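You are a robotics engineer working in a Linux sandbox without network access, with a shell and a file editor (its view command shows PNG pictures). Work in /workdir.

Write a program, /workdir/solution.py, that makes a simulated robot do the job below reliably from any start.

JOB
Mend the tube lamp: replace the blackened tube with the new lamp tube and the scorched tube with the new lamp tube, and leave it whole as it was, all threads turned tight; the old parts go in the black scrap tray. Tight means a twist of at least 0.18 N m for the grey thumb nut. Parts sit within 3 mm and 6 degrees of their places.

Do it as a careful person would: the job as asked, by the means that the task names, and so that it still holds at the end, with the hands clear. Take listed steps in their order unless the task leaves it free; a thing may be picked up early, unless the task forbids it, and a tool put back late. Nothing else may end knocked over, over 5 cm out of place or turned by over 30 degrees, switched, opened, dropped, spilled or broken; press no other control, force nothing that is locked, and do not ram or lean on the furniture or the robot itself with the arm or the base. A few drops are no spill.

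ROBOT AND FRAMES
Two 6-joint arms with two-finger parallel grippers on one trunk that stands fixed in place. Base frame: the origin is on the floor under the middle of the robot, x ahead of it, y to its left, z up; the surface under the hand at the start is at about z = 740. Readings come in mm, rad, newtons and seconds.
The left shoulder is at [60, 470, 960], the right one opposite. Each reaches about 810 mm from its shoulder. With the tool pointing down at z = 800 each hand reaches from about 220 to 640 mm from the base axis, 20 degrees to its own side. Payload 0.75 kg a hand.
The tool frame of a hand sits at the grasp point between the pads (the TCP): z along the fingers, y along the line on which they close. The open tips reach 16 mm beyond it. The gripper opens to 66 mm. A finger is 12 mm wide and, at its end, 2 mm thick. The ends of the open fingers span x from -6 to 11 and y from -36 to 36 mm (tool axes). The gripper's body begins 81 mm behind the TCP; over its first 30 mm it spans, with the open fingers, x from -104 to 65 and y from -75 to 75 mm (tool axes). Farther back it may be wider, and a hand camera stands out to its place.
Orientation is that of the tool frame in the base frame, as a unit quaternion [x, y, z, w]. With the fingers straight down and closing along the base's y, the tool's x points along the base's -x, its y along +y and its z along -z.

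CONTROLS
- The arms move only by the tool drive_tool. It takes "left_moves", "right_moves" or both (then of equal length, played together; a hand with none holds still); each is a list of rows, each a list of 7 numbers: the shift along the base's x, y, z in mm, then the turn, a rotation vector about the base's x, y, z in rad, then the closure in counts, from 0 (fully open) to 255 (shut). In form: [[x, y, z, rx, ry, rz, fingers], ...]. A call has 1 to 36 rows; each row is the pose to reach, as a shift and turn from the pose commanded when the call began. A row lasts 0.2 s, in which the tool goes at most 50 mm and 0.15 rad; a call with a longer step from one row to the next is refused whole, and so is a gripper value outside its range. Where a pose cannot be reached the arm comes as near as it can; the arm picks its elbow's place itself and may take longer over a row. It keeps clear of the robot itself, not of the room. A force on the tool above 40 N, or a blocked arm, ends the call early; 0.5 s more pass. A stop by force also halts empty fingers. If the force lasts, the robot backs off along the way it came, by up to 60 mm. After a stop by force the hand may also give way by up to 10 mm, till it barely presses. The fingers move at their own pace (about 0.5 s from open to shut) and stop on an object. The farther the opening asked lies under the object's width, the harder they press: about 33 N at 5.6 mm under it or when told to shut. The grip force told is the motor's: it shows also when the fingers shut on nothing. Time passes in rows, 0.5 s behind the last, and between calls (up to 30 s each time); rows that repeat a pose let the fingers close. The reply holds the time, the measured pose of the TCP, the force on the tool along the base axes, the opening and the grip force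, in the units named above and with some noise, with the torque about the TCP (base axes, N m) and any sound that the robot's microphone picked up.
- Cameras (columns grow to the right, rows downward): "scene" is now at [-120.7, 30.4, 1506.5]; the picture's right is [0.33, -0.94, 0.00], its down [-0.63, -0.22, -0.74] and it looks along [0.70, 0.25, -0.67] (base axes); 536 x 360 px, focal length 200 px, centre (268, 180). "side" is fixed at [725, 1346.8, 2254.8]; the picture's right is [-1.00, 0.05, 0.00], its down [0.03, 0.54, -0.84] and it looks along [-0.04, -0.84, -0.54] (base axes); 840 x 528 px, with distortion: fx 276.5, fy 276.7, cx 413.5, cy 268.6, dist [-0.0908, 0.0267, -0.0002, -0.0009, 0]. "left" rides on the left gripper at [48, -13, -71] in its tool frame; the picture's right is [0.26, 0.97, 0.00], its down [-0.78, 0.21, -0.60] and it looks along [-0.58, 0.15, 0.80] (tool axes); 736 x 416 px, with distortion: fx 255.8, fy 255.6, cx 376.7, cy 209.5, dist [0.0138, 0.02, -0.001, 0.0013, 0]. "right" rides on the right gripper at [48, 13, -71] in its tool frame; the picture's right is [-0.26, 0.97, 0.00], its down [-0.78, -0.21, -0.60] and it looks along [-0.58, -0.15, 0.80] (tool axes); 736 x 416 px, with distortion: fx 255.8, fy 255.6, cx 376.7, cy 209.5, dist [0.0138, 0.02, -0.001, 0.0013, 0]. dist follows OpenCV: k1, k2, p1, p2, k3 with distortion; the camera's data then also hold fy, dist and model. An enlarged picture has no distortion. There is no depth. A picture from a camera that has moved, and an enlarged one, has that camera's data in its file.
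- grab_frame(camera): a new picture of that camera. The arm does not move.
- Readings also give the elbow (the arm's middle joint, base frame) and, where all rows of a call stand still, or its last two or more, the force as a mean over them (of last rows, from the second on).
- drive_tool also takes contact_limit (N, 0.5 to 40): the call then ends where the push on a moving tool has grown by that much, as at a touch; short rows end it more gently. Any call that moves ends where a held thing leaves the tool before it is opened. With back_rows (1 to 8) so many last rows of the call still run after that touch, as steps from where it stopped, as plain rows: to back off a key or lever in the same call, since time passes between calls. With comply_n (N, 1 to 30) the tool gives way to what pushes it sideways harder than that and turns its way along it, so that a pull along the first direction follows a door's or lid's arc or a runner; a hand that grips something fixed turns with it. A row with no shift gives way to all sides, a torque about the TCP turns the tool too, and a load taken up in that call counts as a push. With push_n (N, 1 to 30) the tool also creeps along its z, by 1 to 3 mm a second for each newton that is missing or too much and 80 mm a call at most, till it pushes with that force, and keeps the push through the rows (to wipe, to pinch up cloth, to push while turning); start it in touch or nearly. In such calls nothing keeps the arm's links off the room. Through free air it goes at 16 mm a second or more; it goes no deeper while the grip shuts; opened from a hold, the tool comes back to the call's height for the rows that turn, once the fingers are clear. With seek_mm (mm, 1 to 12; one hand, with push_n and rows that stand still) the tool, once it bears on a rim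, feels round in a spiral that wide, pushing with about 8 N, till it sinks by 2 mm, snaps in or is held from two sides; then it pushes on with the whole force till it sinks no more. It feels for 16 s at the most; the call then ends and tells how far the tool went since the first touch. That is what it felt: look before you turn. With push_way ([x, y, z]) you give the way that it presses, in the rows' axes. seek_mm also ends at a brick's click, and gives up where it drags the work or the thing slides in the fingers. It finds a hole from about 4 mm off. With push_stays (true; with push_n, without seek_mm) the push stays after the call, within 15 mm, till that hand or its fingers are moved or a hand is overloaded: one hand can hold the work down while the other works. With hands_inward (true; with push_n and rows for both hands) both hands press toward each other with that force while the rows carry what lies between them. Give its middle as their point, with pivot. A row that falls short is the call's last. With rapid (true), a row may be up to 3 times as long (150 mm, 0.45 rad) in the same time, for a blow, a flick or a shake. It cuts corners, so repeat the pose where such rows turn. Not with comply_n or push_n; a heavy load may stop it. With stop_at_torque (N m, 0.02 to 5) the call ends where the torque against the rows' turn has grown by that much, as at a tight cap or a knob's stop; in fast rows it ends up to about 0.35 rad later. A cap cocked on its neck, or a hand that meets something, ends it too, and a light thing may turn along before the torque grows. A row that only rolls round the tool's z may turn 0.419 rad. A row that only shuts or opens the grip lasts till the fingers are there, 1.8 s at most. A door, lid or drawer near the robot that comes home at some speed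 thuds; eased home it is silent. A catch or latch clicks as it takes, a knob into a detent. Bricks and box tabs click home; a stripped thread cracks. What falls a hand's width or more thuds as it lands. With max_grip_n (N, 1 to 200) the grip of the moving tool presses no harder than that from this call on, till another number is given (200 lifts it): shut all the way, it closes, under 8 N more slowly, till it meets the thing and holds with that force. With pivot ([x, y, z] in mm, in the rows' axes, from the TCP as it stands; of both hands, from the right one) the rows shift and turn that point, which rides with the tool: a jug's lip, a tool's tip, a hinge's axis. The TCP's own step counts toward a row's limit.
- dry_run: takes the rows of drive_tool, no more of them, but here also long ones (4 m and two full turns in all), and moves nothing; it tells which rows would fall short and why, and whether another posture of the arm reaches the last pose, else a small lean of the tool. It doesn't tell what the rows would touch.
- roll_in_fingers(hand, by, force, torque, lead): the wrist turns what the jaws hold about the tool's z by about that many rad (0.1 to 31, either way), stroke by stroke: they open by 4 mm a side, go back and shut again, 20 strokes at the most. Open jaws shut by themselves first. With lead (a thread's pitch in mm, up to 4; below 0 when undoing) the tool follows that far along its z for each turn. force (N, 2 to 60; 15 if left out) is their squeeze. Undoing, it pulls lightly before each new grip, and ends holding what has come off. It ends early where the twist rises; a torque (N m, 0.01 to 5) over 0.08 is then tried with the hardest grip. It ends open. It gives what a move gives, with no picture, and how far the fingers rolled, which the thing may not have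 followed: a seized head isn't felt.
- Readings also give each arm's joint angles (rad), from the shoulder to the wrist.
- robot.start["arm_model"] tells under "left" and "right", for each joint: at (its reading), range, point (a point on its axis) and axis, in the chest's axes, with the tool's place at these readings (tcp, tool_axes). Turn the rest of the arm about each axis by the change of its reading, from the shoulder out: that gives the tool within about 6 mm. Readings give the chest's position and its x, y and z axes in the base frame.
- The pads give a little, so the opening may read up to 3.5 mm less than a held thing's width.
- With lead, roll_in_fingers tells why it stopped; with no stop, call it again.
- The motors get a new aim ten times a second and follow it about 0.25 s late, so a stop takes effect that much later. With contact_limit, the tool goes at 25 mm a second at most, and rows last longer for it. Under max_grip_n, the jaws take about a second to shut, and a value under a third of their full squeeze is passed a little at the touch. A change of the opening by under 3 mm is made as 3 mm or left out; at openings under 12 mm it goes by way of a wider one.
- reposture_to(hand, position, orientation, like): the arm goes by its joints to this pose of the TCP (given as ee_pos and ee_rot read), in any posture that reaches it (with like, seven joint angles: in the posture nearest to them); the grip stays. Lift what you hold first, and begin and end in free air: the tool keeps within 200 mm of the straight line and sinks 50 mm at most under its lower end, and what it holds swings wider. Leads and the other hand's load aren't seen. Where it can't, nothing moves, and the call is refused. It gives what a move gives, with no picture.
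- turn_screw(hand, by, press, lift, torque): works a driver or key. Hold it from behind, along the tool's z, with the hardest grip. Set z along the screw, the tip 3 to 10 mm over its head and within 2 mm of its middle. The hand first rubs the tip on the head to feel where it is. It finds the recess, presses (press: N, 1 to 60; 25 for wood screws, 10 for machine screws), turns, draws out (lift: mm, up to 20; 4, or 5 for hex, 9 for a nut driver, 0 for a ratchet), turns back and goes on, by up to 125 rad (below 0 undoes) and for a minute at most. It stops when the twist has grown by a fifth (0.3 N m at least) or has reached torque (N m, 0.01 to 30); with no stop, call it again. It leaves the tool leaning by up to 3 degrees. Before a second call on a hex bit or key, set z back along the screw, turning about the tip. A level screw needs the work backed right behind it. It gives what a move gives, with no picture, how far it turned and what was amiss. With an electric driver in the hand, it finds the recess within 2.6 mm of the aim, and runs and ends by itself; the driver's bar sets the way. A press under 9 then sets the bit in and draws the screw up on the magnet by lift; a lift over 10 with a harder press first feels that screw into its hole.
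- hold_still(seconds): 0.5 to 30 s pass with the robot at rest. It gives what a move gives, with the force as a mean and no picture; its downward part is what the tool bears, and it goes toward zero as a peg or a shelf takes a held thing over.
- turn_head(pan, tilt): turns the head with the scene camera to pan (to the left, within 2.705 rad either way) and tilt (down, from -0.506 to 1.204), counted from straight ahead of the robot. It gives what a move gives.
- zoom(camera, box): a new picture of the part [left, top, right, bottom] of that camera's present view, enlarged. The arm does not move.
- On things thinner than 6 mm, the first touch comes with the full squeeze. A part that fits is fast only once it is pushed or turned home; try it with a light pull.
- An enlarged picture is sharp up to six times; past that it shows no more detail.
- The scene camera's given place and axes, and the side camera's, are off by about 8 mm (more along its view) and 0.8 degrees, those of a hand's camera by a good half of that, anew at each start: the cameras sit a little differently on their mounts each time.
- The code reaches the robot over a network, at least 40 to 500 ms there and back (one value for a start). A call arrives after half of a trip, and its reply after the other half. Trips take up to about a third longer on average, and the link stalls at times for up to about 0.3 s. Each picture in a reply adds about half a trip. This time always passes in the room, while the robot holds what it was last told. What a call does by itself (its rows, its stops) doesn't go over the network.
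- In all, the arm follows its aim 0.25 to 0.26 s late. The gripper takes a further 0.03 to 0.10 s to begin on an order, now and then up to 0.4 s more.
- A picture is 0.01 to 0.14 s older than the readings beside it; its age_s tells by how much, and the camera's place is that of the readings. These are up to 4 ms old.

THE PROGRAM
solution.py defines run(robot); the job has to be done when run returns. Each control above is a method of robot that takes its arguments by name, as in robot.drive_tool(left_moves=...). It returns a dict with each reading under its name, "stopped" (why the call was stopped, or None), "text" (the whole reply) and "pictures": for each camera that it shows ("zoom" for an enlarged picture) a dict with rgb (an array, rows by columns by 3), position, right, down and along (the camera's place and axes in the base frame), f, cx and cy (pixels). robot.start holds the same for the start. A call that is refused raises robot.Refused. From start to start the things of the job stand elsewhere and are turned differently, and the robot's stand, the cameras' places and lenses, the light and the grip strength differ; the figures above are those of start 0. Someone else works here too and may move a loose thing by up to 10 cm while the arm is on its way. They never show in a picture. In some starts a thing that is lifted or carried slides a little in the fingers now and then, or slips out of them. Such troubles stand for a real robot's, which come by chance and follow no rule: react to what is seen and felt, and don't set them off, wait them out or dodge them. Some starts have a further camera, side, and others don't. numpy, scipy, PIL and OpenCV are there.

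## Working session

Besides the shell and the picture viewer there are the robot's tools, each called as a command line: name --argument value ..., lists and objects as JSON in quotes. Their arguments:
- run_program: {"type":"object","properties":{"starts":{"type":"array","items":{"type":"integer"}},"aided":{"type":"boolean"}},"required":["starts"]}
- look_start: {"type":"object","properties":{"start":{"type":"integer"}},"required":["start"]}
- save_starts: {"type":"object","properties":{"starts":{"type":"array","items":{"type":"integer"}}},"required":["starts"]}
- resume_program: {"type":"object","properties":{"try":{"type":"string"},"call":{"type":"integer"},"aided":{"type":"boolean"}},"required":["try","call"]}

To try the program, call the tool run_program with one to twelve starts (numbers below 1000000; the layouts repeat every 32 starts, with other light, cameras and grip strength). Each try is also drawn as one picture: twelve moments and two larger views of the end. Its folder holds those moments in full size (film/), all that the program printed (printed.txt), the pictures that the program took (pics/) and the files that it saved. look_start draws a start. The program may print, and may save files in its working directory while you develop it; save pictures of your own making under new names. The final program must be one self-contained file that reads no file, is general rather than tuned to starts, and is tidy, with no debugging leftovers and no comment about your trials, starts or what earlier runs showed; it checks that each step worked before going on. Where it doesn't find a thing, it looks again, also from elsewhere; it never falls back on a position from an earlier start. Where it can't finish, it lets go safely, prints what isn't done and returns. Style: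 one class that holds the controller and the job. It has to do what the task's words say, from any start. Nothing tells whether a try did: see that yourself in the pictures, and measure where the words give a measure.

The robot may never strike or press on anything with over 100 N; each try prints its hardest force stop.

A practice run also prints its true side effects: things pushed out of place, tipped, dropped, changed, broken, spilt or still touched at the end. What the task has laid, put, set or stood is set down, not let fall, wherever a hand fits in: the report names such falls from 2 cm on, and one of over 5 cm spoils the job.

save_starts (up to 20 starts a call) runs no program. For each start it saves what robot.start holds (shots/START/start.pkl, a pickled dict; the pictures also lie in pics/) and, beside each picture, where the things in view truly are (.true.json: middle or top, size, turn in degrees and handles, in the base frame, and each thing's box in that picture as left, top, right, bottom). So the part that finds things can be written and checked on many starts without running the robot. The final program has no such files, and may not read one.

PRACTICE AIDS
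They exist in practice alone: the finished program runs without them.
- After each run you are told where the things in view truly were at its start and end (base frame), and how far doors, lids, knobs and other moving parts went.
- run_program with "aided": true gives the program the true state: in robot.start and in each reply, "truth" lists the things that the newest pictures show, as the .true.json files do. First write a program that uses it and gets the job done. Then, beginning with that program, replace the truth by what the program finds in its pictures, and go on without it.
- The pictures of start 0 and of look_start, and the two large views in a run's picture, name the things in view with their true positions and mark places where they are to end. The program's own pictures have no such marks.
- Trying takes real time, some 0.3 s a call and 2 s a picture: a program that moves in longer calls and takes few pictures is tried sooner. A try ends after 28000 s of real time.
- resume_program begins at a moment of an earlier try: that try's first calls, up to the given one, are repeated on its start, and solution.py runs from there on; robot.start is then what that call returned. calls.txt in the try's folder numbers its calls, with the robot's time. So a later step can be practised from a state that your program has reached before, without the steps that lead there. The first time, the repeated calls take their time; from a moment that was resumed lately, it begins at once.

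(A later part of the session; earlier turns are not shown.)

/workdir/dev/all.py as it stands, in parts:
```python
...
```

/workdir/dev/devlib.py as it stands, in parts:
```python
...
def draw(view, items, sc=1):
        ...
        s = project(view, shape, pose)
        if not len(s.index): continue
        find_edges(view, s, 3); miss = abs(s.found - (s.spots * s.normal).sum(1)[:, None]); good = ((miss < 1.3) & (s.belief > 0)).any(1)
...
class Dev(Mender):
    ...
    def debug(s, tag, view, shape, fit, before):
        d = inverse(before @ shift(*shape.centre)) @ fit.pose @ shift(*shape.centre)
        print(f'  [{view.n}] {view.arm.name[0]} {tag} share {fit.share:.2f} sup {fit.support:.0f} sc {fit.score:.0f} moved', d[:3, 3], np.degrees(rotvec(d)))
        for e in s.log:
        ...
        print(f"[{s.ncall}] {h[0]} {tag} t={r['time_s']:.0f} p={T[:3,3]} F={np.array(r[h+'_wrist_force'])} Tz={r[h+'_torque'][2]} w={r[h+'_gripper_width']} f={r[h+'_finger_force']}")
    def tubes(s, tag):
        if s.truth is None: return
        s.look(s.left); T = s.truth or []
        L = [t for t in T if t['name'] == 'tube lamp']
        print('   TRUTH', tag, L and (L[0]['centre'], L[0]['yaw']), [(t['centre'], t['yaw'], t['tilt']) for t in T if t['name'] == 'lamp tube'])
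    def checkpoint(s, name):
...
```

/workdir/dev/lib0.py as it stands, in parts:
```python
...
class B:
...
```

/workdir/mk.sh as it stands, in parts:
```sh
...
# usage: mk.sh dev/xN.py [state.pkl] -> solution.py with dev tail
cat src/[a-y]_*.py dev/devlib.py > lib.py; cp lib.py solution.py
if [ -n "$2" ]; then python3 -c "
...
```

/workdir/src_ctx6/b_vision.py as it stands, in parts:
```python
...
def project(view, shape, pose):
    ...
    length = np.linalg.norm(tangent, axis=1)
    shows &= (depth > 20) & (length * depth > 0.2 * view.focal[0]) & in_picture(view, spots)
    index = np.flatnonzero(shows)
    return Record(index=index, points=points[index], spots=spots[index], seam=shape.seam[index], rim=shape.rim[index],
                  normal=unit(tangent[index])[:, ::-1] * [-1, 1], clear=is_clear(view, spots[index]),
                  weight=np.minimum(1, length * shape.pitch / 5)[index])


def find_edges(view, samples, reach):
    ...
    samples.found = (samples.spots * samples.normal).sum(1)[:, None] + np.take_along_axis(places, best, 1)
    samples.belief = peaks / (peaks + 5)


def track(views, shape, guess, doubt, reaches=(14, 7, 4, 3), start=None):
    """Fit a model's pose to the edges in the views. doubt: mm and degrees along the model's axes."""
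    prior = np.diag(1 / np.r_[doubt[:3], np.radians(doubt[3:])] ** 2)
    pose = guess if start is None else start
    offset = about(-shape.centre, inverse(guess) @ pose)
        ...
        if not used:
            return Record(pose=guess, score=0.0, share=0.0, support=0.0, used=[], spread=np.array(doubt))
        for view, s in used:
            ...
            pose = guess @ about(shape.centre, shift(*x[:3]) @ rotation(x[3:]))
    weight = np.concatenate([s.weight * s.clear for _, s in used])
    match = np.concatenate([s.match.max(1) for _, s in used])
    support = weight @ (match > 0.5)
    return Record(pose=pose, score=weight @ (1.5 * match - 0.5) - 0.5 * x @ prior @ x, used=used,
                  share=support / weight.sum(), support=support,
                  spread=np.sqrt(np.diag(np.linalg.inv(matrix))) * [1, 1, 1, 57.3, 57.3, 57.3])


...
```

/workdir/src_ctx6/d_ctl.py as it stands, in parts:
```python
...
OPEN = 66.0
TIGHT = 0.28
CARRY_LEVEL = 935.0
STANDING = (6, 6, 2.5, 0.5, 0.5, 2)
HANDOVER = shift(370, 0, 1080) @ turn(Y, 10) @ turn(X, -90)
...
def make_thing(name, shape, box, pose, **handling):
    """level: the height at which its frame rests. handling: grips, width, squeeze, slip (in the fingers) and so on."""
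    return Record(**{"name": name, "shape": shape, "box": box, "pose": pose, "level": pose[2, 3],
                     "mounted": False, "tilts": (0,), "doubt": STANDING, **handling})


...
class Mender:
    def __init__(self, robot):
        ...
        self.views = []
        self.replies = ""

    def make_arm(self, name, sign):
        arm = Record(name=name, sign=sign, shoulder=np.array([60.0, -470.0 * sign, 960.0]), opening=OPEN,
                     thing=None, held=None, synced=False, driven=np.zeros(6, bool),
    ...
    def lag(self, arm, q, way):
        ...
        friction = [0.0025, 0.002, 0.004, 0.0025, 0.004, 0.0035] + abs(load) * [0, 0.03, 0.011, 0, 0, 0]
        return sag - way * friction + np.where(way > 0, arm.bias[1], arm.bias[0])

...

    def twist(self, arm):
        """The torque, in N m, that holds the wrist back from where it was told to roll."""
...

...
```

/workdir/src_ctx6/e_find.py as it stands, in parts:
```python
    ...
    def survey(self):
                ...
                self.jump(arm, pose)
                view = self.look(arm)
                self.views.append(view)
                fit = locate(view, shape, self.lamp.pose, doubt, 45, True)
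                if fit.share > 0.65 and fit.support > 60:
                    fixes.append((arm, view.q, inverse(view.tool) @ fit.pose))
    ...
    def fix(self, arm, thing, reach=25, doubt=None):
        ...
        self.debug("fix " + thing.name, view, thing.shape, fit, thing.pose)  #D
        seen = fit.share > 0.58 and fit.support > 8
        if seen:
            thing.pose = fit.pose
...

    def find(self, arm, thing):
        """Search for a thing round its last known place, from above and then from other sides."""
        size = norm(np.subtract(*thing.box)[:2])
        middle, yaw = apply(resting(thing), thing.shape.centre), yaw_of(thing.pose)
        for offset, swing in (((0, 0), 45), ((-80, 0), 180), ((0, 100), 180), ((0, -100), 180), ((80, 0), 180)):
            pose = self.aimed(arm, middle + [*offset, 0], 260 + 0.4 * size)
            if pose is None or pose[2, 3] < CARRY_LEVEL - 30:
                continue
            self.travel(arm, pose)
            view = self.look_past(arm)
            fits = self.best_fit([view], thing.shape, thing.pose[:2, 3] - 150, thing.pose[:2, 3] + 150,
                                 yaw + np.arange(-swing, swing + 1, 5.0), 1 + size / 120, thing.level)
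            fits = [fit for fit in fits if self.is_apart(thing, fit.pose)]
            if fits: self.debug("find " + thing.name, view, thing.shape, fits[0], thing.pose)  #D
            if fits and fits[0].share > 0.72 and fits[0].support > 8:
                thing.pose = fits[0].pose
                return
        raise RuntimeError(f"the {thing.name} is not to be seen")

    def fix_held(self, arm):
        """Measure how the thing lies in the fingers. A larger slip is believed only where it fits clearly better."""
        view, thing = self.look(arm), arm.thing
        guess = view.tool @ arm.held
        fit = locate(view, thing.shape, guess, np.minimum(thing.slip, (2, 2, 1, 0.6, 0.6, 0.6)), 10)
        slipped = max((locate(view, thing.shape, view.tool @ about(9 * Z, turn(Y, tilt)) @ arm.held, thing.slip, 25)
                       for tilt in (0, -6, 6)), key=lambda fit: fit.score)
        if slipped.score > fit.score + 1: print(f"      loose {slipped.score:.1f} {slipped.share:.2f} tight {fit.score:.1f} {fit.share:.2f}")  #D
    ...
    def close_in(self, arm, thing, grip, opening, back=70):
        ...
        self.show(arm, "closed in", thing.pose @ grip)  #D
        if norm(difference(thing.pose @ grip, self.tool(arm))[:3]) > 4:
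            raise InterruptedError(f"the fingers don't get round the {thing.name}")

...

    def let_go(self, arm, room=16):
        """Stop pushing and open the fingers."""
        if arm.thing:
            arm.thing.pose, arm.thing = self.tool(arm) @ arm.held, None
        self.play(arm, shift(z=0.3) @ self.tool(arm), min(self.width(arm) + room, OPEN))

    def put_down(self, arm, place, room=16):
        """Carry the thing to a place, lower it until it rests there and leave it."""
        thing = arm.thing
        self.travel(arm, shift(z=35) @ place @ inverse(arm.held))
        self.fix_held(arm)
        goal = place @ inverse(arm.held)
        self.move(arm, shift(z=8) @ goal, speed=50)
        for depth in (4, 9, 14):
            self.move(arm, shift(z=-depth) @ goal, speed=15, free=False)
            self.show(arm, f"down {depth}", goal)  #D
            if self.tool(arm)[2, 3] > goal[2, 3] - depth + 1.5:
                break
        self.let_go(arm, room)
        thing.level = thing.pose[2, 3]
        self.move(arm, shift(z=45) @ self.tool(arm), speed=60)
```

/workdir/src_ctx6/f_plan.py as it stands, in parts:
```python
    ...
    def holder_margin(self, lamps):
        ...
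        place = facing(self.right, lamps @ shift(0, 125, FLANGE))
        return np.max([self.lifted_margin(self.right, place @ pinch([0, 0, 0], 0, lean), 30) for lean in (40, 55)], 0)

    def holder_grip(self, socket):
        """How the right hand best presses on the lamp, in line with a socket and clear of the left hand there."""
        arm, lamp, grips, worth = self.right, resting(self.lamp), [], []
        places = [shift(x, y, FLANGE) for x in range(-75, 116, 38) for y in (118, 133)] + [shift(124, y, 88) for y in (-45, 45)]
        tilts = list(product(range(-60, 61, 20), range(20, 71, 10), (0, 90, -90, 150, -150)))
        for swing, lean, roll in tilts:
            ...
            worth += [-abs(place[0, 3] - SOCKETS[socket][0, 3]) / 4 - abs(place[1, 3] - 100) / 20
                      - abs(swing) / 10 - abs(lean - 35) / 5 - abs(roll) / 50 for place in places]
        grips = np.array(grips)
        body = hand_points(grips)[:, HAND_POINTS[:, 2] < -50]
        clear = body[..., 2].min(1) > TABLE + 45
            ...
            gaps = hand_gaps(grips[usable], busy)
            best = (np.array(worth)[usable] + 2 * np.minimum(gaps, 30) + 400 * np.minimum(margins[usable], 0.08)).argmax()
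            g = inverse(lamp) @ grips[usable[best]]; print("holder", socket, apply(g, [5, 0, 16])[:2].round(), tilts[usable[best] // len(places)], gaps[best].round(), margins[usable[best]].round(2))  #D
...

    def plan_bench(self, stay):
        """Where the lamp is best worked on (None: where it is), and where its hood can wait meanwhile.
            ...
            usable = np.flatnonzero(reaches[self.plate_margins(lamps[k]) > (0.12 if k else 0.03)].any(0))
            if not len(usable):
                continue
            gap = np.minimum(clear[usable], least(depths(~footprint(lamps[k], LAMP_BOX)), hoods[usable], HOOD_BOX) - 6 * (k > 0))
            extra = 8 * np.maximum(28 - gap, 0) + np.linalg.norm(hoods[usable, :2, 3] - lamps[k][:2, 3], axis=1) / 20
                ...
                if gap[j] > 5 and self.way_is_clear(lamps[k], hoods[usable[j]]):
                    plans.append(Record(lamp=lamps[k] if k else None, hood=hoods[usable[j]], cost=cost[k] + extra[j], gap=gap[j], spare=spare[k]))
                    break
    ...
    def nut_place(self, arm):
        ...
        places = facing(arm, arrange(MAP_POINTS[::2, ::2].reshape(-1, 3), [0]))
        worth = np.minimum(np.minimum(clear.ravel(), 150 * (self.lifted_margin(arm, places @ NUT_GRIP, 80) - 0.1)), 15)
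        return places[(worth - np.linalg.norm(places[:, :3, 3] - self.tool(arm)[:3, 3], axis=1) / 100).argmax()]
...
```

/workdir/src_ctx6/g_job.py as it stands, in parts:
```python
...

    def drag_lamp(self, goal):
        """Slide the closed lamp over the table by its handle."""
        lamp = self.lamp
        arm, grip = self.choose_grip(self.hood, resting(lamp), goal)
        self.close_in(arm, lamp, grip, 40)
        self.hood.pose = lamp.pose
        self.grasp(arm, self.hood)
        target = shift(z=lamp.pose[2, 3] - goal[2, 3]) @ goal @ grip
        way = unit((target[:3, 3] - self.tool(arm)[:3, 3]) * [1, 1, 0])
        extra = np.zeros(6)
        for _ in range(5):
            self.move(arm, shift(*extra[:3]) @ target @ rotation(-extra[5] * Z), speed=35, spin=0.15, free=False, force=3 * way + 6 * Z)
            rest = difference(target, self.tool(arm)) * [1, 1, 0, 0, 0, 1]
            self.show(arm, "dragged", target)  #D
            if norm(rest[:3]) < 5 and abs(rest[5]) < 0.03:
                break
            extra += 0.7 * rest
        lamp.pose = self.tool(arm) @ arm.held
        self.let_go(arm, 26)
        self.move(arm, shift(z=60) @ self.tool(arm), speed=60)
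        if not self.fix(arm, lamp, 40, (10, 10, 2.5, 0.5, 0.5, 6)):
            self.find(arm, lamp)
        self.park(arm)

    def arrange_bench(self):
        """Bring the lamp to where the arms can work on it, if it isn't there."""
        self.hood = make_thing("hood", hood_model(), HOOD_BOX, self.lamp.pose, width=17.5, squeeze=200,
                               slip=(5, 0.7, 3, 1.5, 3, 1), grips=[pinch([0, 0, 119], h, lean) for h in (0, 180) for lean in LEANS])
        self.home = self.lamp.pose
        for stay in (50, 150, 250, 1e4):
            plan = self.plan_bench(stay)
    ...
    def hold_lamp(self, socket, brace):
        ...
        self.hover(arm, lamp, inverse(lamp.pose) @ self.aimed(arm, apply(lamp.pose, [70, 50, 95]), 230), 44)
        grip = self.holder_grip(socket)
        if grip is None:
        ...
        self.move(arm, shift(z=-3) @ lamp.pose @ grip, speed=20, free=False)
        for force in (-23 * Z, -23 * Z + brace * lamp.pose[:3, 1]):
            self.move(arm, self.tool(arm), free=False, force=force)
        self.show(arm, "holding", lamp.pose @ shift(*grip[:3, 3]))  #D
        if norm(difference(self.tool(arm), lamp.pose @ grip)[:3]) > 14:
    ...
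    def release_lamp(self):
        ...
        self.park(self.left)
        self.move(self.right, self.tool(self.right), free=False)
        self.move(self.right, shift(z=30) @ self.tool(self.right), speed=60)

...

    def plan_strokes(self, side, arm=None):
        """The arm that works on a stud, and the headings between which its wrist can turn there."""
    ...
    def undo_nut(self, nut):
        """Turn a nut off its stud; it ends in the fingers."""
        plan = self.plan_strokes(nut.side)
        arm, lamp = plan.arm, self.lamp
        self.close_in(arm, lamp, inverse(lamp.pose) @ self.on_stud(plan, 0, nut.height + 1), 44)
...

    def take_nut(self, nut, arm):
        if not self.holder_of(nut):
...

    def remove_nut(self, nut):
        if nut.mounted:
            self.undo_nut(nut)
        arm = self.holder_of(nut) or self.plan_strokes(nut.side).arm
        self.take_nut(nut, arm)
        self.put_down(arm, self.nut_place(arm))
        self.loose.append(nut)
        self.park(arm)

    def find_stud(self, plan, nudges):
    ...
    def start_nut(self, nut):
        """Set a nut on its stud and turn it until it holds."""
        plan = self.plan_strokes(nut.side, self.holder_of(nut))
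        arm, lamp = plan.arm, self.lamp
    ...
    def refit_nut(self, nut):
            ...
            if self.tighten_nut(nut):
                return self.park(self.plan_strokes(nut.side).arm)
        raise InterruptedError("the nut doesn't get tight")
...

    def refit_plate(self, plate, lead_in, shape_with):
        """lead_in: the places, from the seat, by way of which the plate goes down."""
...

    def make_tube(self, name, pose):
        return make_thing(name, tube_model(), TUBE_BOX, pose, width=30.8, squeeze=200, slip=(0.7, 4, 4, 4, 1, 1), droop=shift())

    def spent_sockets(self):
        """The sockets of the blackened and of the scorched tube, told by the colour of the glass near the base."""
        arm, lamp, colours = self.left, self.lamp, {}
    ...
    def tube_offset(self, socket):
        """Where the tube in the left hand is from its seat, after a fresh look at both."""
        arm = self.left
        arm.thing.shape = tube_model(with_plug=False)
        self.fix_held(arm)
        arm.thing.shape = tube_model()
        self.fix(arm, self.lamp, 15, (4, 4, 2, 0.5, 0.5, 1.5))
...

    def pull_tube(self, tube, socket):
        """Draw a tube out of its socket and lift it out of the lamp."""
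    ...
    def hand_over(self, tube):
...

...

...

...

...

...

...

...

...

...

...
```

```bash
cd /workdir && python3 - <<'EOF'
from rep import *
f='src/b_vision.py'
rep(f,'''    shows &= (depth > 20) & (length * depth > 0.2 * view.focal[0]) & in_picture(view, spots)
    index = np.flatnonzero(shows)
    return Record(index=index, points=points[index], spots=spots[index], seam=shape.seam[index], rim=shape.rim[index],
''','''    index = np.flatnonzero(shows & (depth > 20) & (length * depth > 0.2 * view.focal[0]) & in_picture(view, spots))
    return Record(total=shows.sum(), points=points[index], spots=spots[index], seam=shape.seam[index], rim=shape.rim[index],
''')
rep(f,'''    samples.belief = peaks / (peaks + 5)
''','''    samples.belief = peaks / (peaks + 5)
    samples.washed_out = profile.min((1, 2)) > 240
''')
rep(f,'''    """Fit a model's pose to the edges in the views. doubt: mm and degrees along the model's axes."""''',
'''    """Fit a model's pose to the edges in the views. doubt: mm and degrees along the model's axes.

    The result tells the share of the edges in view that match, and how much of the whole model they cover."""''')
rep(f,"return Record(pose=guess, score=0.0, share=0.0, support=0.0, used=[], spread=np.array(doubt))","return Record(pose=guess, score=0.0, share=0.0, support=0.0, cover=0.0, spread=np.array(doubt))")
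rep(f,'''    weight = np.concatenate([s.weight * s.clear for _, s in used])
    match = np.concatenate([s.match.max(1) for _, s in used])
    support = weight @ (match > 0.5)
    return Record(pose=pose, score=weight @ (1.5 * match - 0.5) - 0.5 * x @ prior @ x, used=used,
                  share=support / weight.sum(), support=support,
''','''    match = np.concatenate([s.match.max(1) for _, s in used])
    weight = np.concatenate([s.weight * s.clear * np.where(s.washed_out & (s.match.max(1) < 0.5), 0.25, 1) for _, s in used])
    support = weight @ (match > 0.5)
    return Record(pose=pose, score=weight @ (1.5 * match - 0.5) - 0.5 * x @ prior @ x, support=support,
                  share=support / weight.sum(), cover=(match > 0.5).sum() / sum(s.total for _, s in used),
''')
rep('dev/devlib.py','if not len(s.index): continue','if not len(s.spots): continue')
rep('dev/devlib.py',"sc {fit.score:.0f} moved","sc {fit.score:.0f} cov {fit.cover:.2f} sp {max(fit.spread[:2]):.1f} moved")
EOF
./mk.sh dev/all.py; cat > t24.py <<'EOF'
from off2 import *
import sys
SH={'lamp':closed_lamp(),'hood':hood_model(),'scrap tray':scrap_model(),'nut':nut_model(),'reflector':reflector_model(),'new tube':tube_model()}
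for run,lo,hi in (('034_start82',60,80),('034_start92',306,315),('034_start92',364,393),('034_start84',199,202),('034_start84',229,240),('034_start73',1016,1032)):
    V=views(run)
    for n,e in V.items():
        if lo<=n<=hi:
            for tag,rel in e['items']:
                name=tag.split(' ',1)[1]
                if name not in SH or tag.startswith('held'): continue
                v=view(e)
                if e['held'] is not None: block(v,apply(v.tool@e['held'],corners(*np.array(TUBE_BOX)+[[-2],[2]])))
                f=track([v],SH[name],v.pose@rel,(10,10,6,2,2,4) if 'find' in tag else STANDING,(4,3))
                print(run[-2:],n,tag,f'share {f.share:.2f} sup {f.support:.0f} sc {f.score:.0f} cov {f.cover:.2f} spread',f.spread)
v=view(views('034_start82')[64]); print(v.image[60,450],v.image[40,600],v.image[150,300])
EOF
./py t24.py
```

```text
82 64 fix lamp share 0.78 sup 95 sc 56 cov 0.25 spread [0.2 0.1 0.3 0.1 0.2 0.2]
82 66 find lamp share 0.67 sup 139 sc 61 cov 0.44 spread [0.8 0.3 1.4 0.3 0.6 0.2]
82 68 find lamp share 0.59 sup 134 sc 49 cov 0.47 spread [0.6 0.3 1.  0.8 0.9 0.2]
82 70 find lamp share 0.67 sup 169 sc 82 cov 0.54 spread [0.4 0.2 0.9 0.6 0.7 0.1]
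82 72 find lamp share 0.80 sup 201 sc 115 cov 0.59 spread [0.3 0.2 0.7 0.3 0.4 0.1]
82 74 find lamp share 0.77 sup 172 sc 101 cov 0.53 spread [0.4 0.2 0.5 0.3 0.5 0.1]
92 306 fix scrap tray share 0.00 sup 0 sc 0 cov 0.00 spread [6.  6.  2.5 0.5 0.5 2. ]
92 308 find scrap tray share 0.68 sup 23 sc 9 cov 0.29 spread [ 4.1 10.   5.5  1.9  2.   1.4]
92 310 find scrap tray share 0.68 sup 25 sc 10 cov 0.30 spread [4.  4.6 5.4 1.8 2.  1.4]
92 312 find scrap tray share 0.45 sup 21 sc 1 cov 0.33 spread [3.3 5.3 5.2 1.9 1.8 1.7]
92 314 find scrap tray share 0.98 sup 38 sc 30 cov 0.37 spread [2.1 1.3 5.9 1.8 2.  0.7]
92 364 find scrap tray share 0.70 sup 24 sc 11 cov 0.30 spread [ 4.1 10.   5.5  1.9  2.   1.4]
92 372 fix scrap tray share 0.92 sup 29 sc 18 cov 0.23 spread [1.6 6.  2.4 0.5 0.5 0.5]
92 374 fix scrap tray share 0.97 sup 29 sc 19 cov 0.23 spread [1.5 6.  2.4 0.5 0.5 0.5]
92 376 fix scrap tray share 1.00 sup 29 sc 20 cov 0.23 spread [1.5 6.  2.4 0.5 0.5 0.5]
92 384 fix scrap tray share 1.00 sup 29 sc 19 cov 0.23 spread [1.4 6.  2.4 0.5 0.5 0.4]
92 386 fix scrap tray share 1.00 sup 29 sc 19 cov 0.23 spread [1.4 6.  2.4 0.5 0.5 0.4]
92 388 fix scrap tray share 0.94 sup 28 sc 21 cov 0.22 spread [3.3 6.  2.1 0.5 0.5 0.8]
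92 390 fix scrap tray share 1.00 sup 24 sc 19 cov 0.19 spread [1.7 6.  2.4 0.5 0.5 0.4]
92 392 fix scrap tray share 0.77 sup 36 sc 20 cov 0.28 spread [0.3 6.  0.4 0.4 0.5 0.3]
84 199 fix hood share 0.97 sup 112 sc 84 cov 0.45 spread [0.3 0.1 0.3 0.2 0.2 0.2]
84 201 fix hood share 0.97 sup 110 sc 80 cov 0.44 spread [0.3 0.1 0.3 0.2 0.2 0.2]
84 229 fix hood share 0.42 sup 28 sc 1 cov 0.12 spread [1.4 0.8 0.9 0.4 0.2 0.7]
84 231 find hood share 0.67 sup 115 sc 54 cov 0.53 spread [0.4 0.3 0.9 0.8 0.8 0.2]
84 233 find hood share 0.59 sup 92 sc 30 cov 0.48 spread [0.4 0.4 1.2 0.9 0.7 0.2]
84 235 find hood share 0.50 sup 98 sc 23 cov 0.46 spread [0.7 0.3 0.8 0.8 0.8 0.2]
84 237 find hood share 0.76 sup 119 sc 66 cov 0.58 spread [0.3 0.3 1.1 0.8 0.8 0.2]
84 239 fix hood share 0.45 sup 48 sc 6 cov 0.20 spread [1.1 0.2 0.6 0.3 0.4 0.3]
73 1016 fix nut share 0.94 sup 32 sc 22 cov 0.93 spread [0.5 0.2 1.5 0.5 0.5 2. ]
73 1018 fix nut share 0.76 sup 31 sc 16 cov 0.76 spread [0.5 0.2 1.  0.5 0.5 2. ]
73 1027 fix nut share 0.92 sup 31 sc 22 cov 0.90 spread [0.5 0.2 1.5 0.5 0.5 2. ]
73 1029 fix nut share 0.83 sup 35 sc 20 cov 0.83 spread [0.4 0.2 0.9 0.5 0.5 2. ]
73 1031 fix nut share 0.86 sup 36 sc 22 cov 0.86 spread [0.4 0.2 0.6 0.5 0.5 2. ]
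[255 255 255] [254 254 254] [123  97  91]
```

```bash
cd /workdir && python3 - <<'EOF'
from rep import *
f='src/d_ctl.py'
rep(f,'''    """level: the height at which its frame rests. handling: grips, width, squeeze, slip (in the fingers) and so on."""
    return Record(**{"name": name, "shape": shape, "box": box, "pose": pose, "level": pose[2, 3],
                     "mounted": False, "tilts": (0,), "doubt": STANDING, **handling})''',
'''    """level: the height at which its frame rests; floors: where else it may land, over the table; swing: how far
    it may turn unseen. handling: grips, width, squeeze, slip (in the fingers) and so on."""
    return Record(**{"name": name, "shape": shape, "box": box, "pose": pose, "level": pose[2, 3], "floors": (),
                     "swing": 60, "tilts": (0,), "doubt": STANDING, "mounted": False, "socket": None, **handling})''')
rep(f,'''        self.replies = ""

    def make_arm''','''        self.replies = ""
        self.tries = 0

    def make_arm''')
rep(f,"return sag - way * friction + np.where(way > 0, arm.bias[1], arm.bias[0])","return sag - way * friction + (arm.bias[0] * (1 - way) + arm.bias[1] * (1 + way)) / 2")
rep(f,'''    def twist(self, arm):''','''    def press(self, arm, force):
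        """Make the hand push with a force on what it touches, whatever it pushed with before."""
        q = self.joints(arm)
        slope = jacobian(arm, q)
        arm.way = np.clip(np.linalg.solve(slope, np.r_[unit(force), 0, 0, 0]) / 0.0003, -1, 1)
        arm.give = slope[:3].T @ force / 1000 / STIFFNESS
        goal = q - self.lag(arm, q, arm.way) + arm.give
        self.send(arm, [arm.command + share * (goal - arm.command) for share in ease(4)])

    def relax(self, arm):
        self.press(arm, np.zeros(3))

    def shove(self, arm, goal, beyond, force):
        """One brisk push: the hand is sent beyond a goal for a moment, and ends pushing there with a force."""
        far, near = (solve(arm, pose) - arm.offsets for pose in (shift(*beyond) @ goal, goal))
        command = self.commands(arm, [far], force)[0]
        self.send(arm, [command] + [command + near - far] * 2)

    def twist(self, arm):''')

f='src/e_find.py'
rep(f,"        seen = fit.share > 0.58 and fit.support > 8\n","        seen = fit.share > 0.55 and fit.support > 8 and fit.spread[:2].max() < 3.6\n")
meth(f,'find','''
    def find(self, arm, thing):
        """Search for a thing round its last known place, from above and from other sides; wider after each mishap."""
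        size, reach = norm(np.subtract(*thing.box)[:2]), 150 + 40 * self.tries
        middle = facing(arm, shift(*apply(resting(thing), thing.shape.centre)))
        yaws = yaw_of(thing.pose) + np.arange(-thing.swing, thing.swing + 1, 5.0)
        levels = [thing.level] + [TABLE + floor for floor in thing.floors if abs(TABLE + floor - thing.level) > 6]
        for offset in [0 * X, 0.85 * Y, -0.85 * Y, -0.6 * X, 0.6 * X][bool(arm.thing):]:
            pose = self.aimed(arm, apply(middle, reach * offset), 110 + reach + 0.4 * size)
            if pose is None or pose[2, 3] < CARRY_LEVEL - 30:
                continue
            self.travel(arm, pose)
            view = self.look_past(arm)
            fits = [fit for level in levels
                    for fit in self.best_fit([view], thing.shape, thing.pose[:2, 3] - reach, thing.pose[:2, 3] + reach,
                                             yaws, 1 + size / 120, level)
                    if fit.cover > 0.33 and fit.spread[:2].max() < 3.6 and self.is_apart(thing, fit.pose)]
            fit = max(fits, key=lambda fit: fit.score, default=None)
            if fit: self.debug("find " + thing.name, view, thing.shape, fit, thing.pose)  #D
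            if fit and fit.share > 0.72 and fit.support > 8:
                thing.pose = fit.pose
                if thing.floors and abs(fit.pose[2, 3] - thing.level) > 5:
                    thing.level = fit.pose[2, 3]
                return
        raise InterruptedError(f"the {thing.name} is not to be seen")
''')
rep(f,'''        if norm(difference(thing.pose @ grip, self.tool(arm))[:3]) > 4:
''','''        miss = difference(thing.pose @ grip, self.tool(arm))
        if norm(miss[:2]) > 4 or not -4 < miss[2] < 5:
''')
meth(f,'let_go','''
    def let_go(self, arm, room=16):
        """Stop pushing and open the fingers by so much."""
        self.relax(arm)
        if arm.thing:
            arm.thing.pose, arm.thing = self.tool(arm) @ arm.held, None
        self.grip(arm, min(self.width(arm) + room, OPEN))
''')
meth(f,'put_down','''
    def put_down(self, arm, place, room=16):
        """Carry the thing to a place, lower it until it rests there and leave it."""
        thing = arm.thing
        self.travel(arm, shift(z=35) @ place @ inverse(arm.held))
        self.fix_held(arm)
        goal = place @ inverse(arm.held)
        self.move(arm, shift(z=7) @ goal, speed=50)
        thing.level = place[2, 3]
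        for depth in range(1, 17, 3):
            self.move(arm, shift(z=-depth) @ goal, speed=15, free=False)
            self.show(arm, f"down {depth}", goal)  #D
            if self.tool(arm)[2, 3] > goal[2, 3] - depth + 2.5:
                break
        else:
            raise InterruptedError(f"the {thing.name} finds nothing to rest on")
        self.let_go(arm, room)
        self.move(arm, shift(z=45) @ self.tool(arm), speed=60)
''')

f='src/f_plan.py'
rep(f,"def holder_grip(self, socket):","def holder_grip(self, socket, brace):")
rep(f,"for x in range(-75, 116, 38) for y in (118, 133)]","for x in range(-75, 116, 38) for y in (114 - brace, 128 - brace)]")
rep(f,"product(range(-60, 61, 20), range(20, 71, 10), (0, 90, -90, 150, -150))","product(range(-40, 41, 20), range(20, 61, 10), (0, 90, -90, 150, -150))")
rep(f,"- abs(swing) / 10 - abs(lean - 35) / 5 - abs(roll) / 50 for place in places]","- abs(swing) / 8 - ((lean - 30) / 8) ** 2 - abs(roll) / 50 for place in places]")
rep(f,"        grips = np.array(grips)\n","        grips, worth = np.array(grips), worth + np.random.default_rng(self.tries).normal(0, 2 * self.tries, len(worth))\n")
rep(f,"np.array(worth)[usable]","worth[usable]")
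rep(f,"for lean in (40, 55)], 0)","for lean in (35, 50)], 0)")
rep(f,'''    def plan_bench(self, stay):''','''    def lamp_can_slide(self, goal, room):
        """Whether the lamp gets to a pose without coming nearer to anything than it is now, or than is safe."""
        here = resting(self.lamp)
        step = difference(goal, here)
        poses = np.array([shift(*share * step[:3]) @ here @ rotation(share * step[3:]) for share in np.linspace(0, 1, 9)])
        gaps = least(np.minimum(room, self.from_clutter), poses, LAMP_BOX)
        return gaps.min() >= min(gaps[0] - 2, 12)

    def plan_bench(self, stay):''')
rep(f,"            if not len(usable):\n                continue\n","            if not len(usable) or not self.lamp_can_slide(lamps[k], room):\n                continue\n")
rep(f,"150 * (self.lifted_margin(arm, places @ NUT_GRIP, 80) - 0.1)), 15)","50 * (self.lifted_margin(arm, places @ NUT_GRIP, 80) - 0.1)), 15)")
rep(f,", gap=gap[j], spare=spare[k]))","))\n                    plans[-1].gap, plans[-1].spare = gap[j], spare[k]  #D")

f='src/g_job.py'
meth(f,'drag_lamp','''
    def drag_lamp(self, goal):
        """Slide the closed lamp over the table by its handle, which takes most of its weight."""
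        lamp = self.lamp
        arm, grip = self.choose_grip(self.hood, resting(lamp), goal)
        self.close_in(arm, lamp, grip, 40)
        self.hood.pose = lamp.pose
        self.grasp(arm, self.hood)
        target = shift(z=lamp.pose[2, 3] - goal[2, 3]) @ goal @ inverse(arm.held)
        try:
            self.move(arm, shift(z=4) @ self.tool(arm), speed=15, free=False, force=7 * Z)
            self.show(arm, "unloaded", lamp.pose @ inverse(arm.held))  #D
            extra = np.zeros(6)
            for _ in range(3):
                aim = shift(*extra[:2], 4) @ about(target[:3, 3], rotation(extra[5] * Z)) @ target
                self.move(arm, aim, speed=35, spin=0.15, free=False, force=7 * Z)
                rest = difference(target, self.tool(arm))
                self.show(arm, f"dragged {np.degrees(rest[5]):.1f}", target)  #D
                if norm(rest[:2]) < 5 and abs(rest[5]) < 0.04:
                    break
                extra += np.clip(0.7 * rest, -np.array([10, 10, 0, 0, 0, 0.03]), [10, 10, 0, 0, 0, 0.03])
            self.move(arm, shift(z=target[2, 3] - 1 - self.tool(arm)[2, 3]) @ self.tool(arm), speed=15, free=False)
        finally:
            lamp.pose = self.tool(arm) @ arm.held
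        self.let_go(arm, 26)
        self.move(arm, shift(z=60) @ self.tool(arm), speed=60)
        if not self.fix(arm, lamp, 40, (10, 10, 2.5, 0.5, 0.5, 6)):
            self.find(arm, lamp)
        self.park(arm)
''')
rep(f,'''        self.hood = make_thing("hood", hood_model(), HOOD_BOX, self.lamp.pose, width=17.5, squeeze=200,
                               slip''','''        self.hood = make_thing("hood", hood_model(), HOOD_BOX, self.lamp.pose, width=17.5, squeeze=200, mounted=True, floors=(0, -88.5),
                               slip''')
rep(f,"        self.hood.mounted = True\n","")
rep(f,"grip = self.holder_grip(socket)","grip = self.holder_grip(socket, brace)")
rep(f,'''        for force in (-23 * Z, -23 * Z + brace * lamp.pose[:3, 1]):
            self.move(arm, self.tool(arm), free=False, force=force)
''','''        self.press(arm, -23 * Z)
        self.press(arm, -23 * Z + brace * lamp.pose[:3, 1])
''')
rep(f,"        self.move(self.right, self.tool(self.right), free=False)\n","        self.relax(self.right)\n")
meth(f,'plan_strokes','''
    def plan_strokes(self, nut):
        """The headings between which the wrist can turn on a nut's stud."""
        arm, headings = nut.arm, np.arange(-178, 179, 2.0)
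        rolls = solve(arm, np.array([self.stud(arm, nut.side) @ turn(Z, h) @ NUT_GRIP for h in headings]))[:, 5] - arm.offsets[5]
        free = headings[abs(rolls) < JOINT_HIGH[5] - 0.04]
        return Record(arm=arm, side=nut.side, first=free[0], last=free[-1], span=(free[-1] - free[0]) / 360, grip=NUT_GRIP)
''')
rep(f,"self.plan_strokes(nut.side)\n","self.plan_strokes(nut)\n",3)
rep(f,"self.plan_strokes(nut.side, self.holder_of(nut))","self.plan_strokes(nut)")
rep(f,"self.park(self.plan_strokes(nut.side).arm)","self.park(nut.arm)")
meth(f,'take_nut','''
    def take_nut(self, nut):
        arm = nut.arm
        if not arm.thing:
            nut.pose = facing(arm, nut.pose)
            self.pick(arm, nut, NUT_GRIP)
        arm.held = shift(*arm.held[:3, 3]) @ turn(Y, 180)
''')
meth(f,'remove_nut','''
    def remove_nut(self, nut):
        if nut.mounted:
            self.undo_nut(nut)
        self.take_nut(nut)
        self.put_down(nut.arm, self.nut_place(nut.arm))
        self.loose.append(nut)
        self.park(nut.arm)
''')
rep(f,"self.take_nut(nut, arm)","self.take_nut(nut)")
rep(f,'''                                side=side, height=0.0, mounted=True) for side in SIDES]
''','''                                floors=(0, FLANGE + 3), swing=0, side=side, height=0.0, mounted=True) for side in SIDES]
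''')
rep(f,'''        for nut in self.nuts:
            self.attempt(self.remove_nut, nut)
''','''        for nut in self.nuts:
            nut.arm = self.arms[int((np.minimum(self.nut_margins(self.lamp.pose, nut.side), 0.2) + [0.01, 0]).argmax())]
            self.attempt(self.remove_nut, nut)
''')
rep(f,"tilts=(0, -5, 5), doubt=(6, 6, 3, 2.5, 1, 2))","floors=(0, 30, -37.5, -58), tilts=(0, -5, 5), doubt=(6, 6, 3, 2.5, 1, 2))")
rep(f,'''        view = self.look(arm)
        frame, part = (locate(view, shape, resting(lamp), (4, 4, 3, 1, 1.5, 1.5), 12) for shape in (shape_with, plate.shape))
        print("   sits", difference(part.pose @ shift(z=90), frame.pose @ shift(z=90)), frame.share, part.share)  #D
        plate.mounted''','''        plate.level = TABLE
        if not self.plate_sits(arm, plate):
            raise InterruptedError(f"the {plate.name} doesn't sit in its place")
        plate.mounted''')
rep(f,'''    def refit_plate(self,''','''    def plate_sits(self, arm, plate):
        view = self.look(arm)
        part = locate(view, plate.shape, resting(self.lamp), (4, 4, 3, 1, 1.5, 1.5), 12)
        block(view, apply(part.pose, corners(*np.array(plate.box) + [[-1, -1, 25], [1, 1, -14]])))
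        frame = locate(view, open_lamp(), resting(self.lamp), (2, 2, 1, 0.3, 0.3, 1), 12)
        off = about(-90 * Z, inverse(frame.pose) @ part.pose)[:3, 3]
        print("   sits", off, frame.spread[:3], part.spread[:3], frame.share, frame.support, part.share)  #D
        self.debug("sits", view, open_lamp(), frame, part.pose)  #D
        self.tubes("sits", "lamp reflector")  #D
        return (abs(off) < 2 + 2 * (frame.spread + part.spread)[:3]).all()

    def refit_plate(self,''')
meth(f,'make_tube','''
    def make_tube(self, name, pose):
        return make_thing(name, tube_model(), TUBE_BOX, pose, width=BASE_WIDTH, squeeze=200, slip=(0.7, 4, 4, 4, 1, 1),
                          floors=(14, 80), swing=180, droop=shift())
''')
meth(f,'pull_tube','''
    def draw_out(self, tube):
        """Take the tube in the left hand from its socket out of the lamp."""
        arm, socket = self.left, tube.socket
        self.move(arm, self.at_socket(socket, 0, -18, 0), speed=15, free=False)
        self.settle(arm, self.at_socket(socket, 0, -18, 0), 1.5)
        tube.socket = None
        self.move(arm, self.at_socket(socket, 0, -18, 30), self.at_socket(socket, 0, -18, 70), speed=40)

    def pull_tube(self, tube, socket):
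        arm, lamp = self.left, self.lamp
        self.hold_lamp(socket, 4)
        self.close_in(arm, lamp, SOCKETS[socket] @ BASE_GRIP, 44)
        self.filled.discard(socket)
        lamp.shape = open_lamp(self.filled)
        tube.pose = lamp.pose @ SOCKETS[socket] @ tube.droop
        self.grasp(arm, tube)
        self.move(arm, shift(*-18 * lamp.pose[:3, 1]) @ self.tool(arm), speed=10 + 20 * self.tries, free=False, force=-4 * Z)
        offset = self.tube_offset(socket)
        self.show(arm, f"pulled {offset}", lamp.pose)  #D
        self.tubes("pulled")  #D
        if offset[1] > -4:
            raise InterruptedError(f"the {tube.name} is still in its socket")
        tube.mounted, tube.socket, tube.level = False, socket, TABLE + 21
        self.draw_out(tube)
        self.release_lamp()
''')
rep(f,'''        self.move(taker, tube.pose @ GLASS_GRIP, speed=30)
        self.settle(taker, tube.pose @ GLASS_GRIP, 1.2, 2)
        self.show(taker, "at glass", tube.pose @ GLASS_GRIP)  #D
        if abs(self.grip(taker, 0, 15) - 25.5) > 3.5:
            raise''','''        self.move(taker, tube.pose @ GLASS_GRIP, speed=30)
        self.settle(taker, tube.pose @ GLASS_GRIP, 1.2, 2)
        self.show(taker, "at glass", tube.pose @ GLASS_GRIP)  #D
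        if abs(self.grip(taker, 0, 15) - GLASS_WIDTH) > 3.5:
            self.grip(taker, 56)
            self.move(taker, self.tool(taker) @ shift(z=-100), speed=60)
            raise''')
meth(f,'discard_tube','''
    def retrieve_tube(self, tube):
        """Pick up an old tube that has come to lie somewhere, with the hand that reaches it better."""
        tube.width = BASE_WIDTH
        self.find(min(self.arms, key=lambda arm: norm(tube.pose[:3, 3] - arm.shoulder)), tube)
        options = [(self.right, pinch([0, -12, -7], heading, lean)) for lean in (0, 25) for heading in (90, -90)]
        arm, grip = max(options + [(self.left, BASE_GRIP)],
                        key=lambda option: min(self.lifted_margin(option[0], resting(tube) @ option[1]), 0.1))
        self.park(self.arms[arm is self.left])
        self.pick(arm, tube, grip)

    def discard_tube(self, tube, socket, lane):
        if tube.mounted:
            self.pull_tube(tube, socket)
        if not self.holder_of(tube):
            self.retrieve_tube(tube)
        if self.left.thing:
            self.hand_over(tube)
        arm, tray = self.right, self.scrap
        self.fix_held(arm)
        self.find(arm, tray)
        lies = [tray.pose @ shift(24 * lane, 0, 14) @ turn(Z, yaw) @ shift(y=63) @ turn(Y, 180 * (arm.held[2, 2] > 0))
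                for yaw in (0, 180)]
        self.put_down(arm, max(lies, key=lambda lie: self.margin(arm, lie @ inverse(arm.held))), 9)
        self.find(arm, tray)
        ends = apply(inverse(tray.pose) @ tube.pose, [[0, -140, 0], [0, 13, 0]])
        print("   in the tray", ends.ravel())  #D
        if (abs(ends) > [46, 100, 27]).any():
            raise InterruptedError(f"the {tube.name} doesn't lie in the scrap tray")
        self.park(arm)
''')
meth(f,'push_tube_home','''
    def push_tube_home(self, socket):
        """Push the tube, more briskly each time, till it is heard to snap in."""
        arm = self.left
        self.replies = ""
        for beyond in (0, 4, 7, 10, 12, 14, 16, 18, 20):
            ahead = self.lamp.pose[:3, 1]
            if beyond:
                self.move(arm, self.at_socket(socket, 0, -8, 0), speed=10, free=False)
            force = min(10 + beyond / 5, 5500 / (waist_lever(arm, self.lamp.pose @ SOCKETS[socket]) + 1))
            self.shove(arm, self.at_socket(socket, 0, -1, 0), (beyond + 1) * ahead, force * ahead - 2 * Z)
            offset = self.tube_offset(socket)
            self.show(arm, f"push {beyond} {offset}", self.lamp.pose)  #D
            if "snap" in self.replies:
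                return
        raise InterruptedError("the new tube doesn't latch")
''')
meth(f,'tube_is_seated','''
    def tube_droops(self, socket):
        """A tube that hasn't latched creeps out of its socket and droops."""
        view = self.look(self.left)
        seat = locate(view, self.lamp.shape, self.lamp.pose, (4, 4, 2, 0.5, 0.5, 1.5), 15).pose @ SOCKETS[socket]
        fit = max((locate(view, tube_model(with_plug=False), seat @ pose, (1, 2, 0.7, 1.5, 0.5, 1), 8) for pose in (shift(), DROOP)),
                  key=lambda fit: fit.score)
        offset = inverse(seat) @ fit.pose
        print("   seated?", offset[:3, 3], np.degrees(rotvec(offset)), round(fit.score))  #D
        return fit.score > 10 and offset[1, 3] < -2.5 and rotvec(offset)[0] > 0.035
''')
meth(f,'enter_socket','''
    def enter_socket(self, tube, socket):
        arm = self.left
        self.hover(arm, self.lamp, SOCKETS[socket] @ shift(0, -18, 70) @ inverse(arm.held))
        self.move(arm, self.at_socket(socket, 0, -18, 32), speed=50)
        self.tube_offset(socket)
        self.settle(arm, self.at_socket(socket, 0, -18, 30), 1.2, 2)
        tube.socket = socket
        for x, z, _ in NUDGES:
            self.move(arm, self.at_socket(socket, x, -18, z), speed=25)
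            self.tube_offset(socket)
            self.settle(arm, self.at_socket(socket, x, -16, z), 0.6)
            self.move(arm, self.at_socket(socket, x, -7, z), speed=10, free=False)
            offset = self.tube_offset(socket)
            self.show(arm, f"entered {offset}", self.lamp.pose)  #D
            if offset[1] > -11:
                self.move(arm, self.at_socket(socket, 0, -1, 0), speed=10, free=False, force=5 * self.lamp.pose[:3, 1])
                if self.tube_offset(socket)[1] > -5:
                    return
        raise InterruptedError("the new tube doesn't enter its socket")
''')
meth(f,'fit_tube','''
    def fit_tube(self, tube, socket):
        arm, lamp = self.left, self.lamp
        if not tube.mounted:
            if not arm.thing:
                self.pick(arm, tube, BASE_GRIP)
                self.move(arm, within_reach(arm, shift(z=100) @ self.tool(arm)))
            self.hold_lamp(socket, -4)
            self.replies = ""
            self.enter_socket(tube, socket)
            self.push_tube_home(socket)
            tube.mounted, tube.socket, tube.droop = True, None, DROOP
            self.loose = [thing for thing in self.loose if thing is not tube]
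            self.let_go(arm, 13)
            self.move(arm, shift(z=25) @ self.tool(arm), speed=50)
            self.tubes("let go")  #D
        else:
            self.hover(arm, lamp, shift(z=25) @ SOCKETS[socket] @ BASE_GRIP, 44)
        droops = self.tube_droops(socket)
        self.move(arm, shift(z=35) @ self.tool(arm), speed=50)
        self.release_lamp()
        if droops:
            self.pull_tube(tube, socket)
            raise InterruptedError("the new tube didn't stay in")
        self.filled.add(socket)
        lamp.shape = open_lamp(self.filled)
''')
rep(f,'''        arm = self.left
        self.replies = ""
        for beyond in (0, 4, 7, 10, 12, 14, 16, 18, 20):
            ahead''','''        arm = self.left
        for beyond in (0, 4, 7, 10, 12, 14, 16, 18, 20):
            ahead''')
meth(f,'stand_back','''
    def stand_back(self):
        """Take the hands off the work; they keep what they carry."""
        for arm in self.arms:
            if arm.thing and arm.thing.socket is not None:
                self.draw_out(arm.thing)
            elif not arm.thing or arm.thing.mounted:
                self.let_go(arm, 13 if self.reading[arm.name + "_finger_force"] > 3 and self.width(arm) > 4 else 0)
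            self.move(arm, within_reach(arm, shift(z=max(900 - self.tool(arm)[2, 3], 5)) @ self.tool(arm)), speed=50, free=False)
            if not arm.thing or not hasattr(arm.thing, "grips"):
                self.park(arm)
''')
meth(f,'attempt','''
    def attempt(self, step, *arguments):
        """Do a step; after a mishap, stand back and try again."""
        for count in range(6):
            self.tries = count
            try:
                if count:
                    self.stand_back()
                return step(*arguments)
            except InterruptedError as mishap:
                print("Trying again:", mishap)
        raise RuntimeError("a step failed six times")
''')
rep('src/d_ctl.py',"TIGHT = 0.28\n","TIGHT = 0.28\nBASE_WIDTH, GLASS_WIDTH = 30.8, 25.5\n")
f='dev/devlib.py'
rep(f,"def tubes(s, tag):","def tubes(s, tag, name='lamp tube'):")
rep(f,"        s.look(s.left); T = s.truth or []","        T = s.truth or []")
rep(f,"[(t['centre'], t['yaw'], t['tilt']) for t in T if t['name'] == 'lamp tube'])","L and [(apply(inverse(shift(*L[0]['centre']) @ turn(Z, L[0]['yaw'])), t['centre']).round().tolist(), t['yaw'], t['tilt']) for t in T if t['name'] == name])")
EOF
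./mk.sh dev/all.py && cat t20.py
```

```text
from off import *
import time, io
ims=[]
for s,d in enumerate(pickle.load(open('fakes.pkl','rb'))):
    if len(sys.argv)>1 and str(s) not in sys.argv[1:]: continue
    m=Dev.__new__(Dev); m.__dict__.update(d); t0=time.time(); start=m.lamp.pose; n=[0]
    def drag(goal): m.lamp.pose=shift(3,-3)@goal@turn(Z,2); n[0]+=1
    m.drag_lamp=drag
    buf=io.StringIO()
    with contextlib.redirect_stdout(buf): m.arrange_bench()
    t1=time.time(); last=buf.getvalue().strip().split('\n')[-1].split()[-2:]
    m.hood.pose=m.hood_place; m.loose=[m.hood]; buf=io.StringIO()
    with contextlib.redirect_stdout(buf):
        for k in (0,2,3): m.holder_grip(k)
    print(s,n[0],'%.0f,%.0f,%.0f'%(*start[:2,3],yaw_of(start)),'> %.0f,%.0f,%.0f'%(*m.lamp.pose[:2,3],yaw_of(m.lamp.pose)),'lev %.0f gap %.0f sp %.0f'%(waist_lever(m.left,m.lamp.pose),*map(float,last)),buf.getvalue().replace('\n','').replace('holder','|').replace(' ','').replace('.]',']'),'%.0f/%.0fs'%(t1-t0,time.time()-t1))
    im=np.zeros(m.from_edge.shape+(3,),np.uint8); im[m.from_edge>0]=(150,200,220); im[(m.from_clutter<0)|(m.room()<0)]=(0,0,160); im[footprint(start,LAMP_BOX)]=(220,200,255)
    im[footprint(m.lamp.pose,LAMP_BOX)]=(200,100,255); a,g=m.choose_grip(m.hood,m.lamp.pose,m.hood_place); im[footprint(m.hood_place,HOOD_BOX)]=(0,160,0) if a is m.left else (160,0,0)
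    for side in SIDES:
        a=m.plan_strokes(side).arm; m.tool=lambda arm:m.stud(arm,side); p=m.nut_place(a); m.loose.append(Record(pose=p,box=NUT_BOX)); im[footprint(p,NUT_BOX)]=(0,160,0) if a is m.left else (160,0,0)
    im=upright(im).copy(); cv2.putText(im,str(s),(5,20),0,.6,(255,255,255),2); ims.append(im)
ims+=[0*ims[0]]*(-len(ims)%4); cv2.imwrite('v/a.png',np.vstack([np.hstack(ims[i:i+4]) for i in range(0,len(ims),4)]))
```

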